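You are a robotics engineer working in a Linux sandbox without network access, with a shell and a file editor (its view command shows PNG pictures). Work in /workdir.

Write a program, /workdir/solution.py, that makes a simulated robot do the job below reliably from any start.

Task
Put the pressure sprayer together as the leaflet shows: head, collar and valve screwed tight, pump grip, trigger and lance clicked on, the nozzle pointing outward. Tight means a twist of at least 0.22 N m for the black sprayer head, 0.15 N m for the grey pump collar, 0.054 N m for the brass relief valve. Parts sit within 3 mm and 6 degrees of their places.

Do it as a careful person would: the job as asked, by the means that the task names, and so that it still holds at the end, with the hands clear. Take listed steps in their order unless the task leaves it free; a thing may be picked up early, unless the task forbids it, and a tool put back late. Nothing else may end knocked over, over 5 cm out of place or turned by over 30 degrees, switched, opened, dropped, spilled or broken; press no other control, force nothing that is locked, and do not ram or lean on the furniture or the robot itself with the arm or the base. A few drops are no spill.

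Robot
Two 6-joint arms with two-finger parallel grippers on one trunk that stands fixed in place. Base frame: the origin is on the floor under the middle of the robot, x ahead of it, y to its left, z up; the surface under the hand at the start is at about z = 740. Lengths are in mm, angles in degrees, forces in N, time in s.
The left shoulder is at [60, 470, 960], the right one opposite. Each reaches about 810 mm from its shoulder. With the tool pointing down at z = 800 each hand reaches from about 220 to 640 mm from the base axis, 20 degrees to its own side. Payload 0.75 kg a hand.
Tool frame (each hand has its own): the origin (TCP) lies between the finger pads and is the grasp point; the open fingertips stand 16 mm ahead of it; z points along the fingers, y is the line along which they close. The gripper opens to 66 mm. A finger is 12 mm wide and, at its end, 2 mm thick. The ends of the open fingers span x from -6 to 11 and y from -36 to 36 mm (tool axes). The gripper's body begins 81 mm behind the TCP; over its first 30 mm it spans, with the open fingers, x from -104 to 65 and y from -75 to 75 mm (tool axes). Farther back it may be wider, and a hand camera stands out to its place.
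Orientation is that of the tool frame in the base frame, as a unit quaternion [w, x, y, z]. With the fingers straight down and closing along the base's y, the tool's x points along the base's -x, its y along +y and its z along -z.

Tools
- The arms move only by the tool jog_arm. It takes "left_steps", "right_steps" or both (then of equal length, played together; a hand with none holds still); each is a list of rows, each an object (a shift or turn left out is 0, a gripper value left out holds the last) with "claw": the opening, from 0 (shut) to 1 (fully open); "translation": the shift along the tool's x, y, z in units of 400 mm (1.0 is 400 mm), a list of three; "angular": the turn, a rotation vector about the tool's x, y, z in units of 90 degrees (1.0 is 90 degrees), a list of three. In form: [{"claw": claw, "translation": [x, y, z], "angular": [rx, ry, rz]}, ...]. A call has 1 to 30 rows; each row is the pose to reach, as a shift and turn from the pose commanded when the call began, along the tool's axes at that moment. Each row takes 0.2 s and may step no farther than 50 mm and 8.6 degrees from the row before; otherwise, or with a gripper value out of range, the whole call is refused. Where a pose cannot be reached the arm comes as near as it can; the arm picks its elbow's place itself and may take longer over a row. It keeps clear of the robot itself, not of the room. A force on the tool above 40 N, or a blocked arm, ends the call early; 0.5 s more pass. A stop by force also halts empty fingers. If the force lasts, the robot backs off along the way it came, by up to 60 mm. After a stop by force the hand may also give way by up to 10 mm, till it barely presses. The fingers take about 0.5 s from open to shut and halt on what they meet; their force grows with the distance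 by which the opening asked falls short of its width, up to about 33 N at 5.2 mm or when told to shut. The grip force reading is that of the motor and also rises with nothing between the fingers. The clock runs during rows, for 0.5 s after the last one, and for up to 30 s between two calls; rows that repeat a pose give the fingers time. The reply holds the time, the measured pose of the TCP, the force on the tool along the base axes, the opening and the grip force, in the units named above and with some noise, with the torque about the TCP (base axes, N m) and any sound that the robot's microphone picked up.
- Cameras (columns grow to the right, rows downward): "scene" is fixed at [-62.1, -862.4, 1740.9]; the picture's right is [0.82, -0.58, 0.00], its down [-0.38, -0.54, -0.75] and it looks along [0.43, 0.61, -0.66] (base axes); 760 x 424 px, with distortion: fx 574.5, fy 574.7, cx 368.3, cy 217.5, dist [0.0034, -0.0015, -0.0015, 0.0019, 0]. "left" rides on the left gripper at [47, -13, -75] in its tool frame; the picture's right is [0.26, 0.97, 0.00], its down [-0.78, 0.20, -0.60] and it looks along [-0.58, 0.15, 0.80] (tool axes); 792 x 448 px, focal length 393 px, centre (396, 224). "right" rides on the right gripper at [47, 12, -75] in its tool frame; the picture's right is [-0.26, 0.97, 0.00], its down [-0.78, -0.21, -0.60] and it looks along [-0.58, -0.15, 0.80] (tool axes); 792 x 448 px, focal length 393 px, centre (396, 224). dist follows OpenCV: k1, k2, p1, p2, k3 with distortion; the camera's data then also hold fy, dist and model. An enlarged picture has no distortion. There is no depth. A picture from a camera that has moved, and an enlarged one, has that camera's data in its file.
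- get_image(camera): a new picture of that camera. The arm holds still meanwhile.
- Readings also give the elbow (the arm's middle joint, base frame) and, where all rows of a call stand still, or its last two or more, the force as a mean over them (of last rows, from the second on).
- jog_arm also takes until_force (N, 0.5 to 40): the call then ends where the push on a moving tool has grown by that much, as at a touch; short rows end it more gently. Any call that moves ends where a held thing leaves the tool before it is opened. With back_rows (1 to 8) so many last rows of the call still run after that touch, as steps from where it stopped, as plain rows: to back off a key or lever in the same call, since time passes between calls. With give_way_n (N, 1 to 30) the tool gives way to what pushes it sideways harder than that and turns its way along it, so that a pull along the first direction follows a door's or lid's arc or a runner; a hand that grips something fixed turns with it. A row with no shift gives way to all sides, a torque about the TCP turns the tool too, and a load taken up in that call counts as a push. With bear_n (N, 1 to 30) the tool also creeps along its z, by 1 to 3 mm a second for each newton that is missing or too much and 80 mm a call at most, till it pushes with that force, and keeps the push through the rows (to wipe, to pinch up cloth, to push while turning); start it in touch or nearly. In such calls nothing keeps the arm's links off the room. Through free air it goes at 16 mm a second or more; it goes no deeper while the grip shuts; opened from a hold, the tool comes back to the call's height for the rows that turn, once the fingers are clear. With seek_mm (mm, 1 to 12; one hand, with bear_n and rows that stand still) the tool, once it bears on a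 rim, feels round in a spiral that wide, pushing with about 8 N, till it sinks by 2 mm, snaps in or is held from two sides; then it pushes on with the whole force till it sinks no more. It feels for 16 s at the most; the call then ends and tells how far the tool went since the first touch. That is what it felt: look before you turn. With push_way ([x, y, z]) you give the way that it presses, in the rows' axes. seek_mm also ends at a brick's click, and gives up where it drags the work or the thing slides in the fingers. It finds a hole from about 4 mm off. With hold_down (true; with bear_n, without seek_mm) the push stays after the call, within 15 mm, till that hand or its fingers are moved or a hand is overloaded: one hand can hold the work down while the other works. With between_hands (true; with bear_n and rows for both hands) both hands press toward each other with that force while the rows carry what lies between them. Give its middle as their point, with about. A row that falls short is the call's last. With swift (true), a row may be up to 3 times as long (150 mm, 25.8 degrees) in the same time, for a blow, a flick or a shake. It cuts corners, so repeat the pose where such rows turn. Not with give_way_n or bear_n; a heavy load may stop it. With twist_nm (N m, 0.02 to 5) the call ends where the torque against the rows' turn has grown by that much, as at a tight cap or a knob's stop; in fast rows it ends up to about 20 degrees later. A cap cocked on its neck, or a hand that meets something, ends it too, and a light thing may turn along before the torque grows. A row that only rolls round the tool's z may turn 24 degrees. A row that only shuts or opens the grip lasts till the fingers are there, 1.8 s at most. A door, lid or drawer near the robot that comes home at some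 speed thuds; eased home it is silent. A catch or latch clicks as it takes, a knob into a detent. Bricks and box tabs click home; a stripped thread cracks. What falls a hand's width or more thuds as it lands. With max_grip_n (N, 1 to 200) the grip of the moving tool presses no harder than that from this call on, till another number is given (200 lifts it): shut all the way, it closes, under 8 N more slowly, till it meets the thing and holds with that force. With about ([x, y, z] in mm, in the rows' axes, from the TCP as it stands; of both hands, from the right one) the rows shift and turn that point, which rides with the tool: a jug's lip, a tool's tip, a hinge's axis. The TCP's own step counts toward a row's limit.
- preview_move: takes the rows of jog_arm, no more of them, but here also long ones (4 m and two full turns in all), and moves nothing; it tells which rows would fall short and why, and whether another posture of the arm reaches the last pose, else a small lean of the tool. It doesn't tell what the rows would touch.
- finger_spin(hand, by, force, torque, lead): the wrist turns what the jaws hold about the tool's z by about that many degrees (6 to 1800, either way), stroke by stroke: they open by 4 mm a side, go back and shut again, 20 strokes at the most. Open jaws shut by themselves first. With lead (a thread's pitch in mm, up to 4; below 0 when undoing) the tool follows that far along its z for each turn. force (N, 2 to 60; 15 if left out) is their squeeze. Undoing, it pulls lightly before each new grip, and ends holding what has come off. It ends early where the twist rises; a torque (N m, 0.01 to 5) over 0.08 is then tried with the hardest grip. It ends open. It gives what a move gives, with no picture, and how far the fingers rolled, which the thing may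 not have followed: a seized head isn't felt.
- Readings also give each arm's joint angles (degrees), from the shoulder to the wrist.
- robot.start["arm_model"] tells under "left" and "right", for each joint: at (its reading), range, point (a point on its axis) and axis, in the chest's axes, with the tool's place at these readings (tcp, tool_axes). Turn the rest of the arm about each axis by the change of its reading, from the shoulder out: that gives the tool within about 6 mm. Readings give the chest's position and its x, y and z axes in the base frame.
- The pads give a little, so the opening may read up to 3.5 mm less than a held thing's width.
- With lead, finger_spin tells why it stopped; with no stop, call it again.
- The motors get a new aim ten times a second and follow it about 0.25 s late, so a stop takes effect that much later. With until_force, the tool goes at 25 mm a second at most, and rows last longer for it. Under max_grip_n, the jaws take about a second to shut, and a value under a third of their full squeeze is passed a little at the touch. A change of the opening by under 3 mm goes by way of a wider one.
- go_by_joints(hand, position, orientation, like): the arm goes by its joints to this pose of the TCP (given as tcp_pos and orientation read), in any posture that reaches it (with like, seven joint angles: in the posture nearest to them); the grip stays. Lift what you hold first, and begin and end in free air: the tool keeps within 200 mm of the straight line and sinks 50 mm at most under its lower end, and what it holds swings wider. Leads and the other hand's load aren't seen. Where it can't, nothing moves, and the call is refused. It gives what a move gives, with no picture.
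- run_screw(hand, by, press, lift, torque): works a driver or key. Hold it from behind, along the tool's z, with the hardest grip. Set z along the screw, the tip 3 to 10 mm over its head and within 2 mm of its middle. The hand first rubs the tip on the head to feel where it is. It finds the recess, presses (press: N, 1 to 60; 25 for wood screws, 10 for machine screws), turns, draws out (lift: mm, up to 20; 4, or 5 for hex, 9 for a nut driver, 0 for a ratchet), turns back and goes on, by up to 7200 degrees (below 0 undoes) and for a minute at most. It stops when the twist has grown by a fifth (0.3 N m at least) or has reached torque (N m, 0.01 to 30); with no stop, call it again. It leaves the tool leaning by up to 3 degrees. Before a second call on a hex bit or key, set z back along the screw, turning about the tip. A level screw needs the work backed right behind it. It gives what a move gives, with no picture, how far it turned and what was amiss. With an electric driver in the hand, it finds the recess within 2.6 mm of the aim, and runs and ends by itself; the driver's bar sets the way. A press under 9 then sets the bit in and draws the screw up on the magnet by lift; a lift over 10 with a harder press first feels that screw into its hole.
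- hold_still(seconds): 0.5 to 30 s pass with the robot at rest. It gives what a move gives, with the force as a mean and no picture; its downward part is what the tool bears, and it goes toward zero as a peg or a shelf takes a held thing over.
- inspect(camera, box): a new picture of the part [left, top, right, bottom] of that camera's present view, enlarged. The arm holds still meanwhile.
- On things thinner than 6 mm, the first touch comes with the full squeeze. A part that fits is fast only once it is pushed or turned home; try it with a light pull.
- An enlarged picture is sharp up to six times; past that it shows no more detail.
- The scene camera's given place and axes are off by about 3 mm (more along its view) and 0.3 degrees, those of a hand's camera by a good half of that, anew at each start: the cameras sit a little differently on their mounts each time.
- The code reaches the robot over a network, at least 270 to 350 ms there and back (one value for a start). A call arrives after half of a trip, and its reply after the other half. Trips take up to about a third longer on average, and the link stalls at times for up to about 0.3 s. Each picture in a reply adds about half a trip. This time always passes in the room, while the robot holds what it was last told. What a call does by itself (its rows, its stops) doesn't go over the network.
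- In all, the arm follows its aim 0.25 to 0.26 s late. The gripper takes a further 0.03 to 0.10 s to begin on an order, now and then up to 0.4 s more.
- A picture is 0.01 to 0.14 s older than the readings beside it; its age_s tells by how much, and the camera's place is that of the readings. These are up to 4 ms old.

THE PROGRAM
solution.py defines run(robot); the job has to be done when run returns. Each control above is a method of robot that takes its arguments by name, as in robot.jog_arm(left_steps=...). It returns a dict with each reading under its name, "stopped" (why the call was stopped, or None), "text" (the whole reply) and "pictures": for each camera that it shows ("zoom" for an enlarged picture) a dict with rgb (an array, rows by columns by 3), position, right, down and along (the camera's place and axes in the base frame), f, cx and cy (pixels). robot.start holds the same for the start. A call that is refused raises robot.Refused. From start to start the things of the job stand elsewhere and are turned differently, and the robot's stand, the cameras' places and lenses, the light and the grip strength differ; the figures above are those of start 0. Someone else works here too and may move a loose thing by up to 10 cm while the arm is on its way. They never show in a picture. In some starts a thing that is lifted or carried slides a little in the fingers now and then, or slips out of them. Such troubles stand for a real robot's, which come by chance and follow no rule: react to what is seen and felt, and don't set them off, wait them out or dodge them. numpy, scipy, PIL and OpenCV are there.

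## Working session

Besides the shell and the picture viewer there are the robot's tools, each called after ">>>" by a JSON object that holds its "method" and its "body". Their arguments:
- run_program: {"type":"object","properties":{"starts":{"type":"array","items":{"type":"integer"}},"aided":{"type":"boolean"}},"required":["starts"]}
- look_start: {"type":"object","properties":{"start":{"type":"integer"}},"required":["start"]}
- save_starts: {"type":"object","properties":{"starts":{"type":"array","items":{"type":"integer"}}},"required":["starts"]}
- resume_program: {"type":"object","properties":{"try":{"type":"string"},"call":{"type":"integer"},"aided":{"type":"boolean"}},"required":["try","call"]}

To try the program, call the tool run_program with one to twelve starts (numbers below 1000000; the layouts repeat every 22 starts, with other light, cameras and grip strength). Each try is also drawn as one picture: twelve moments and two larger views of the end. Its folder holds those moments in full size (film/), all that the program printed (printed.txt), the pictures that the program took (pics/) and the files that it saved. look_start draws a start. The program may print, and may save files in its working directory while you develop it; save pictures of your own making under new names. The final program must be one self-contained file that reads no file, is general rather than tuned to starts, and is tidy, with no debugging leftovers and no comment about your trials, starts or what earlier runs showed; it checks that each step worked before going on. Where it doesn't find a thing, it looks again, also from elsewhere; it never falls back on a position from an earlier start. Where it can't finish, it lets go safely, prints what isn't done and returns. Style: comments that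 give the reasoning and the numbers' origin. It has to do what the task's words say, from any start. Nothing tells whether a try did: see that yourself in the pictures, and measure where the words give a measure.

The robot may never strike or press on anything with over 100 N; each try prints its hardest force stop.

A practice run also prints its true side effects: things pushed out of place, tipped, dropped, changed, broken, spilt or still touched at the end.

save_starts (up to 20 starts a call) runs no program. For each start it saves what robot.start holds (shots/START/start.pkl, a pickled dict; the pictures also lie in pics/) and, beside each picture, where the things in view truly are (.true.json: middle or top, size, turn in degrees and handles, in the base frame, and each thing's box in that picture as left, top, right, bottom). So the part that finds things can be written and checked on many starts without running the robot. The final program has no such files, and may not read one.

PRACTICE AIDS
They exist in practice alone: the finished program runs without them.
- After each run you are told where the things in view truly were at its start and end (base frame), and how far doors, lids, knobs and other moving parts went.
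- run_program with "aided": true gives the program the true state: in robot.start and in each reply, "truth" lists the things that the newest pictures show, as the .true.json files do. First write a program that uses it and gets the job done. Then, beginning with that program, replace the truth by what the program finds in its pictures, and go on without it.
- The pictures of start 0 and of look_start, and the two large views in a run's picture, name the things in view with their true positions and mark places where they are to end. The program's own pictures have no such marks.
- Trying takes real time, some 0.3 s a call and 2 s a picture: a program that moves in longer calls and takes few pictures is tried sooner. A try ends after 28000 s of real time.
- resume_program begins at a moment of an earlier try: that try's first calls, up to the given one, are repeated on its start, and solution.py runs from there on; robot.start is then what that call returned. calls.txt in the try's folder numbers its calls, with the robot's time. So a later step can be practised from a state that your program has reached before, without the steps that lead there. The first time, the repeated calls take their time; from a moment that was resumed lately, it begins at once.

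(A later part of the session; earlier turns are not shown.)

```bash
cd /workdir && wc -l src/*.py && cat runs/046_start184/out.txt | head -60
```

```text
   152 src/10_geometry.py
   200 src/20_solids.py
   115 src/25_parts.py
   290 src/30_arm.py
   240 src/40_camera.py
   146 src/50_fitting.py
   208 src/55_finding.py
   202 src/60_pilot.py
   140 src/65_grasps.py
   154 src/70_eyes.py
   163 src/75_hands.py
   183 src/80_sprayer.py
   238 src/85_screwing.py
   383 src/90_job.py
  2814 total
[0 p0 0s] survey()
[54 p133 86s] .find(rod) -> 0.54  
[54 p135 86s] .find(lance) -> 0.41  
[54 p136 86s] .find(seal) -> 0.57  
[54 p168 86s] .find(flask) -> 0.50  cpu6
[54 p262 86s] .find(head) -> 0.59  cpu17
[54 p288 86s] .find(barrel) -> 0.46  cpu5
[54 p352 86s] .find(strainer) -> 0.41  cpu12
[54 p363 86s] .find(collar) -> 0.52  cpu2
[54 p420 86s] .find(grip) -> 0.27  cpu12
[54 p450 86s] .find(valve) -> 0.36  cpu9
[54 p458 86s] .find(trigger) -> 0.49  cpu4
[54 p470 86s] .find(grip) -> 0.27  cpu10
[54 p470 86s] .seek(grip)
[55 p484 119s] ..watch(R 300 55) ->  az18 el56 d299 
[57 p488 123s] ..watch(R 300 55) ->  az92 el57 d299 
[59 p492 123s] ..find(grip) -> 0.14  
[60 p494 128s] ..watch(R 300 55) ->  az62 el56 d300 
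[62 p498 132s] ..watch(R 300 55) ->  az-12 el56 d296 
[64 p503 132s] ..find(grip) -> 0.33  cpu3
[65 p506 140s] ..watch(R 300 55) ->  az48 el57 d299 
[67 p509 144s] ..watch(R 300 55) ->  az-26 el56 d299 
[69 p521 144s] ..find(grip) -> 0.32  cpu6
[70 p525 154s] ..watch(R 300 55) ->  az-12 el57 d300 
[72 p528 158s] ..watch(R 300 55) ->  az63 el56 d292 
[74 p546 158s] ..find(grip) -> 0.31  cpu8
[75 p550 171s] ..watch(L 300 55) ->  az-65 el56 d300 
[77 p553 175s] ..watch(L 300 55) ->  az-139 el56 d295 
[79 p572 175s] ..find(grip) -> 0.30  cpu9
[80 p577 188s] ..watch(L 300 55) ->  az-79 el55 d297 
[82 p580 192s] ..watch(L 300 55) ->  az-5 el55 d288 
[84 p602 192s] ..find(grip) -> 0.27  cpu10
[85 p608 207s] ..watch(L 300 55) ->  az96 el52 d298 
[87 p613 212s] ..watch(L 300 55) ->  az-4 el56 d297 
[88 p638 212s] ..find(grip) -> 0.27  cpu10
[89 p647 226s] ..watch(L 300 55) ->  az-4 el55 d298 
[91 p652 230s] ..watch(L 300 55) ->  az70 el56 d295 
[93 p671 230s] ..find(grip) -> 0.27  cpu10
[93 p671 230s] .!! seek(grip) Lost the grip is nowhere to be seen on the table
[93 p671 230s] PRINT Stopped, because the grip is nowhere to be seen on the table. Not done: strainer, seal, head, barrel, rod, collar, grip, valve, trigger, lance.
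[93 p671 230s] finish()
[97 p686 251s] END cpu 162
```

```bash
cd /workdir && cat src/55_finding.py src/70_eyes.py
```

```text
# --------------------------------------------------------------------------------------
# Finding things: the views vote by colour on a grid over the table, and edges decide
# --------------------------------------------------------------------------------------

FOUND = 0.33    # in whole pictures a part matches by 0.4 to 0.7, another thing by under 0.3
CELL = 4.0
GRID_CORNER, GRID_CELLS = np.array([200.0, -640.0]), (160, 320)     # all that the hands can reach


def step_up(values, middle, width):
    return np.clip((values - middle) / width + 0.5, 0, 1)


def likeness(rgb, board, colour):
    """From 0 to 1 for each pixel. Colours count as logarithms against the bare board's, which takes out light
    and colour cast. Wood gets yellower and a little redder as it gets darker; parts lie off that line."""
    red, green, blue = cv2.split(cv2.log(rgb / board + np.float32(0.03)))
    light = (red + green) / 2
    redness, yellowness = red - green, light - blue
    beyond_wood = redness - np.minimum(0.4 * yellowness, 0.4)
    teal = step_up(-beyond_wood, 0.13, 0.1)
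    if colour == "teal":
        return teal * (yellowness < 0.3)
    if colour == "red":
        return step_up(beyond_wood, 0.2, 0.16) * (light > -1.8)
    if colour == "yellow":
        return step_up(yellowness + 1.25 * light - np.clip(redness, 0, 0.2), 0.14, 0.2) * (beyond_wood < 0.05)
    if colour == "black":
        return step_up(-light - 0.9 * np.maximum(yellowness, 0), 0.6, 0.4) * (1 - teal)
    if colour == "pale":
        return step_up(-yellowness - 0.55 * light, 0.09, 0.08) * (1 - teal) * (beyond_wood < 0.1)
    return step_up(-yellowness, -0.08, 0.16)        # the board, against the table


class Tints:
    """A wide view, the board's colour in it, and which of its pixels count: not those that show the robot.

    `boards` keeps each camera's newest colour of the board.
    """

    def __init__(self, view, boards):
        self.view, size = view, view.rgb.shape[1::-1]
        spots = np.array(list(itertools.product(range(450, 700, 15), range(-330, 331, 15), [TABLE_Z])), float)
        spots = spots[in_sight(view, spots, [])]
        if len(spots) > 25:
            boards[view.camera] = np.median(view.sample(spots[:, None], 1.0)[:, 0], axis=0) + 1
        self.board = boards.get(view.camera, np.full(3, 255, np.float32))
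        pixels = np.stack(np.meshgrid(*[np.arange(4, length, 8) for length in size]), -1)
        rays, eye = view.rays(pixels.reshape(-1, 2)), view.frame[:3, 3]
        ends = eye + rays * ((eye[2] - TABLE_Z) / np.maximum(-rays[:, 2:], 0.05))
        self.hidden = view.robot.hides(ends, eye, margin=1.0).reshape(pixels.shape[:2]) | (view.camera not in boards)
        self.behind = ends.reshape(*pixels.shape[:2], 3)

    def free(self, backdrop=None):
        """1 in the pixels that count. `backdrop` tells what of the table's plane may lie behind them."""
        hidden = self.hidden | ~backdrop(self.behind) if backdrop else self.hidden
        return 1 - cv2.resize(cv2.dilate(hidden.astype(np.uint8), np.ones((3, 3))), self.view.rgb.shape[1::-1])


def vote(tints, colour, heights, known=(), backdrop=None):
    """For each cell (x, y, height), the share of the views that show the colour there."""
    sums = np.zeros((len(heights), *GRID_CELLS, 2), np.float32)
    for tint in tints:
        view, free = tint.view, tint.free(backdrop)
        for thing in known:
            pixels, depth = view.project(carry(thing.pose_in(view), thing.skin))
            if (depth > 20).any():
                outline = cv2.convexHull(pixels[depth > 20].astype(np.int32))
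                cv2.polylines(cv2.fillConvexPoly(free, outline, 0), [outline], True, 0, 5)
        layers = cv2.blur(np.dstack([likeness(view.rgb, tint.board, colour) * free, free]).astype(np.float32), (3, 3))
        lens = np.array([[view.focal, 0, view.centre[0]], [0, view.focal, view.centre[1]], [0, 0, 1]])
        for total, height in zip(sums, heights):
            cells = np.array([[0, CELL, GRID_CORNER[0]], [CELL, 0, GRID_CORNER[1]], [0, 0, height], [0, 0, 1]])
            warp = lens @ inverse(view.frame)[:3] @ cells
            rows, columns = map(np.arange, GRID_CELLS)
            ahead = np.add.outer(warp[2, 1] * rows, warp[2, 0] * columns) > 20 - warp[2, 2]
            seen = cv2.warpPerspective(layers, warp, GRID_CELLS[::-1], flags=cv2.INTER_LINEAR | cv2.WARP_INVERSE_MAP)
            cv2.add(total, seen, total, ahead.view(np.uint8))
    return np.moveaxis(sums[..., 0] / (sums[..., 1] + 0.7), 0, -1)


def best_views(views, thing, things, count):
    """The views that show the thing largest and most whole, from differing sides."""
    points = thing.points(12)
    others = [other for other in things if other is not thing]
    ways = np.array([view.frame[:3, 3] - thing.centre for view in views])
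    worth = np.array([in_sight(view, points, others).mean() ** 2 * view.focal for view in views]) / norm(ways)
    chosen = []
    while len(chosen) < count and worth.max() > 0:
        chosen.append(views[worth.argmax()])
        way, worth[worth.argmax()] = ways[worth.argmax()], 0
        worth *= np.clip(0.3 + norm(unit(ways) - unit(way)), 0, 1)
    return chosen


class World:
    """The parts and the board, and where they are."""

    def __init__(self):
        self.parts = {part.name: part for part in make_parts()}
        self.fixtures = {fixture.name: fixture for fixture in make_fixtures()}
        self.board = self.fixtures["board"]

    @property
    def things(self):
        return [thing for thing in [*self.parts.values(), *self.fixtures.values()] if thing.local is not None]

    def small_things(self, ignore):
        """All but the board and the leaflet."""
        return [thing for thing in self.things if thing not in ignore and thing.radius < 150]

    def off_board(self, points):
        """How far the points lie outside the board's outline."""
        return (abs(carry(inverse(self.board.local), points)[..., :2]) - self.board.skin[:, :2].max(0)).max(-1)

    def ground(self, points, margin=0.0):
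        return TABLE_Z + BOARD_THICKNESS * (self.off_board(points) < margin)

    def clearance(self, spots, ignore):
        """How far, seen from above, each spot is from the things on the table."""
        skins = [carry(thing.pose, thing.skin[::5]) for thing in self.small_things(ignore)]
        return np.min([norm(spots[:, None, :2] - skin[:, :2]).min(1) for skin in skins], axis=0)

    def find_board(self, tints):
        """Slides the board's outline over the votes: pale wood inside it, the table's outside."""
        top = TABLE_Z + BOARD_THICKNESS
        votes, best = vote(tints, "board", [top])[..., 0], -np.inf
        cells = np.stack(np.meshgrid(np.arange(-70, 71) * CELL, np.arange(-125, 126) * CELL, 0, indexing="ij"), -1)
        for yaw in np.arange(-12, 12.1, 1.0):
            self.board.local = spin(yaw)
            outside = self.off_board(cells[:, :, 0])
            inner, outer = (-20 < outside) & (outside < -2), (2 < outside) & (outside < 20)
            outline = inner / inner.sum() - outer / outer.sum()
            contrast = cv2.filter2D(votes, -1, outline, borderType=cv2.BORDER_REPLICATE)
            if contrast.max() > best:
                cell = np.array(np.unravel_index(contrast.argmax(), contrast.shape))
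                best, guess = contrast.max(), shift(*(GRID_CORNER + cell * CELL), top) @ spin(yaw)
        self.board.local = guess

    def fit_board(self, views):
        if Fit(views, {self.board: spread([0, 0, 0.5], np.array([4, 4, 0]))}, []).quality[self.board] < 0.3:
            raise Trouble("the kit's board is not to be seen")
        for fixture in self.fixtures.values():
            fixture.local = self.board.local

    def on_table(self, points):
        """The table reaches 350 mm from the board's middle towards the robot, and 590 to each side."""
        x, y, _ = np.moveaxis(carry(inverse(self.board.local), points), -1, 0)
        return (x > -340) & (abs(y) < 570) & (x < np.where((y > 80) & (y < 450), 250, 168))

    def guesses(self, part, tints):
        """For each patch of the part's colour, the likeliest ways for it to stand or lie there; the best first."""
        known = self.small_things([part])
        heights = np.arange(TABLE_Z + 2, TABLE_Z + 2 * part.radius + 20, CELL)
        cells = np.stack(np.meshgrid(*map(np.arange, GRID_CELLS), 0, indexing="ij"), -1) * CELL + np.r_[GRID_CORNER, 0]
        backdrop = self.on_table if part.colour == "pale" else None     # the wall and the leaflet are pale too
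        votes = vote(tints, part.colour, heights, known, backdrop) * self.on_table(cells)
        heat = cv2.GaussianBlur((votes ** 3).sum(2), (0, 0), part.radius / CELL / 4)
        inside, around = part.probes()
        reach = np.linspace(-1, 1, 13) * (part.radius / 2.5 + 6)
        patches = []
        for _ in range(4):
            cell, found = np.array(np.unravel_index(heat.argmax(), heat.shape)), []
            cv2.circle(heat, cell[::-1].tolist(), int(part.radius / CELL / 2 + 4), 0, -1)
            spots = np.array(list(itertools.product(reach, reach, [0]))) + np.r_[GRID_CORNER + cell * CELL, 0]
            spots[:, 2] = self.ground(spots)
            for rest in part.rests(4 if part.turned else 14):
                means = []
                for probes in (inside, around):
                    index = ((spots[:, None] + carry(rest, probes) - np.r_[GRID_CORNER, heights[0]]) / CELL).round()
                    means.append(votes.take(np.ravel_multi_index(index.astype(int).T, votes.shape, "clip")).mean(0))
                merit = means[0] - 0.7 * means[1]
                found.append((merit.max() * (1.25 if rest[2, 2] > 0.99 else 1), shift(*spots[merit.argmax()]) @ rest))
            patches.append(sorted(found, key=lambda guess: -guess[0])[:8])
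        patches.sort(key=lambda found: -found[0][0])
        return [[frame for merit, frame in found if merit > max(0.6 * found[0][0], 0.02)] for found in patches]

    def try_pose(self, part, frame, views, doubt=3.0):
        """Fits the part from this guess, and returns how well it matches."""
        part.local, part.arm = frame, None
        views = best_views(views, part, self.things, 5)
        if not views:
            return 0.0
        # A part stands square, and at a known height, unless it lies on its side or on the board's edge.
        outside = self.off_board(carry(frame, part.skin))
        square = abs(frame[2, 2]) > 0.999 and (outside.max() < -4 or outside.min() > 4)
        lean, height = (0.5, 0.3) if square else (9.0, 2.5)
        doubts = {part: spread([lean, lean, 0 if part.turned else 6], np.array([doubt, doubt, height]))}
        return Fit(views, doubts, self.things).quality[part]

    def find(self, part, tints):
        """Looks for the part in these views. Returns how well it matches where it was put."""
        views, best = [tint.view for tint in tints], (0.0, None)
        if part.name in HOLDERS:
            best = self.try_pose(part, self.board.local @ HOLDERS[part.name], views, 1.5), part.local
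        for guesses in self.guesses(part, tints) if best[0] < FOUND else []:
            for rank, guess in enumerate(guesses):
                quality = self.try_pose(part, guess, views) - 0.004 * rank
                if quality > best[0]:
                    best = quality, part.local
                if rank == 0 and quality > FOUND + 0.15 and part.local[2, 2] > 0.99 and part.turned:
                    break
            if best[0] > FOUND + 0.1:
                break
        part.local = best[1] if best[0] > FOUND else None
        return best[0]


# --------------------------------------------------------------------------------------
# Looking for things and at them
# --------------------------------------------------------------------------------------

SEEN = 0.42     # in enlarged pictures a part matches by 0.45 to 0.9, an empty place by under 0.35


def doubt(thing, tilt, mm, yaw=None):
    """The spread of a thing's pose. The turn of a round thing about its axis can't be seen."""
    return spread([tilt, tilt, 0 if thing.turned else tilt if yaw is None else yaw], np.array(mm))


def ring(frame, radius, heights):
    return carry(frame, np.vstack([Lathe.circle(1, 0.6) * radius + UP * height for height in heights]))


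class Eyes:
    """Keeps the world's things where the cameras see them."""

    def __init__(self, rig, world, pilot):
        self.rig, self.world, self.pilot = rig, world, pilot
        self.boards = {}

    def survey(self):
        """Looks over the table with all cameras, calibrates them and finds the board and the parts."""
        rig, world = self.rig, self.world
        for arm in rig.arms.values():
            arm.follow([arm.joints_for(mirrored(arm, *PARKED))])
            arm.go(arm.joints_for(mirrored(arm, *PARKED)))
        for rise in (0, 15, 30):
            views = [rig.look("scene")] + [rig.zoom("scene", middle, 190) for middle in SCENE_DETAILS]
            for arm in rig.arms.values():
                for stop in [shift(z=rise) @ mirrored(arm, *stop) for stop in SURVEY]:
                    if arm.joints_for(stop) is not None:
                        arm.follow([arm.joints_for(stop)], rest=1)
                        views.append(rig.look(arm.side))
                arm.follow([arm.joints_for(mirrored(arm, *PARKED))])
            views = [view for view in views if view is not None]
            sightings, points = calibrate(rig, views)
            if min(sightings[side] for side in SIDES) > 150:
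                break
        else:
            raise Trouble("the cameras show too little to calibrate them")
        tints = [Tints(view, self.boards) for view in views]
        world.find_board(tints)
        points = points[world.on_table(points)]
        level(rig, views, points, world.ground(points))
        world.fit_board(views)
        # Large parts come first: what is found hides no longer as a small part of its colour.
        for part in sorted(world.parts.values(), key=lambda part: (part.name not in HOLDERS, -part.radius)):
            world.find(part, tints)
        for part in world.parts.values():
            if part.local is None and world.find(part, tints) <= FOUND:
                self.seek(part)

    def views(self, arms, points, margin=8.0):
        """Enlarged pictures of the points from those of these hands that see them."""
        views = [self.rig.zoom(arm.side, points, margin) for arm in arms]
        if not any(views):
            raise Trouble("no hand's camera looks that way")
        return [view for view in views if view is not None]

    def fit(self, views, doubts):
        """Fits the things to the views, and returns those that are seen. The others stay where they were."""
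        before = {thing: thing.local for thing in doubts}
        quality = Fit(views, doubts, self.world.things).quality
        for thing in doubts:
            if quality[thing] < SEEN:
                thing.local = before[thing]
        return [thing for thing in doubts if quality[thing] >= SEEN]

    def search(self, views, thing, guesses, doubts):
        """Fits the thing from the few guesses whose edges lie closest to the pictures'.

        Returns how well it matches, or 0 if it isn't seen.
        """
        before, merits, best = thing.local, [], (SEEN, None)
        for thing.local in guesses:
            sightings = [Sighting(view, thing, self.world.things, 12.0) for view in views]
            near = np.concatenate([(s.strengths * np.exp(-s.offsets ** 2 / 8)).max(1, initial=0) for s in sightings])
            merits.append(near.sum() / (len(near) + 10))
        for index in np.argsort(merits)[:-5:-1]:
            thing.local = guesses[index]
            quality = Fit(views, {thing: doubts}, self.world.things).quality[thing]
            if quality > best[0]:
                best = quality, thing.local
        thing.local = before if best[1] is None else best[1]
        return 0.0 if best[1] is None else best[0]

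    def has_colour(self, views, part):
        """Whether the views show the part's colour on a third of what should be seen of it."""
        skin, shares = carry(part.pose, part.skin), [0.0]
        for view in views:
            points = skin[in_sight(view, skin, self.world.things), None]
            if len(points):
                shares += list(likeness(view.sample(points, 0.3), self.boards[view.camera], part.colour).flat)
        return np.mean(shares) > 0.33

    def look_in_hand(self, arm, others=()):
        """Measures how the part sits in the fingers; it may have slid down or swung about the pads."""
        part = arm.load
        views = self.views([arm, *others], carry(part.pose, part.skin), 20)
        if not self.fit(views, {part: doubt(part, 4, 2.5)}):
            pads, down = np.add(PADS, (PAD_X, 0, 0)), -arm.tool[2, :3]
            guesses = [pose(turn_y(np.radians(angle)), pads + slide * down) @ shift(*-pads) @ part.local
                       for angle in range(-72, 73, 6) for slide in (0, 4, 8)]
            if self.search(views, part, guesses, doubt(part, 4, 2.0)):
                return
            if others:
                raise Trouble(f"the {part.name} is not to be seen in the fingers")
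            self.pilot.watch(self.rig.other(arm), part.points(20), 280, 20, ignore=[part])
            self.look_in_hand(arm, [self.rig.other(arm)])

    def look_round(self, points, distance, elevation, picture, ignore=()):
        """Two pictures of the points from differing sides, by the nearest hands that are free."""
        arms = sorted((arm for arm in self.rig.arms.values() if not arm.load),
                      key=lambda arm: norm(arm.shoulder - points.mean(0)))
        views = []
        for arm in arms:
            with contextlib.suppress(NoWay):
                while len(views) < 2:
                    unlike = [unit(points.mean(0) - view.frame[:3, 3]) for view in views]
                    self.pilot.watch(arm, points, distance, elevation, unlike, ignore)
                    views += picture(arm)
        return views

    def confirm(self, part):
        """Looks closely at a loose part. True if it is there."""
        points = part.points(20)
        views = self.look_round(points, 170 + 2 * part.radius, 45, lambda arm: self.views([arm], points, 15), [part])
        return bool(views and self.fit(views, {part: doubt(part, 4, 2.5)}))

    def scan(self, points, distance, elevation, ignore=()):
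        """The colours in wide pictures of the table round these points."""
        views = self.look_round(points, distance, elevation, lambda arm: [self.rig.look(arm.side)], ignore)
        views.append(self.rig.zoom("scene", points.mean(0), 190))
        return [Tints(view, self.boards) for view in views if view is not None]

    def seek(self, part, near=None):
        """Finds a loose part anew: first round a point, then all over the table."""
        part.local = part.arm = None
        board = self.world.board.local
        areas = [carry(board, (x, y, 0)) for y in (-420, -140, 140, 420) for x in (-230, 20)]
        if near is not None:
            areas = [np.r_[near[:2], TABLE_Z]] + sorted(areas, key=lambda area: norm(area - near))
        tints = []
        for area in areas:
            tints += self.scan(ring(shift(*area), 70, [15]), 300, 55)
            if self.world.find(part, tints) > FOUND and self.confirm(part):
                return
            part.local = None
        raise Lost(f"the {part.name} is nowhere to be seen on the table")
```

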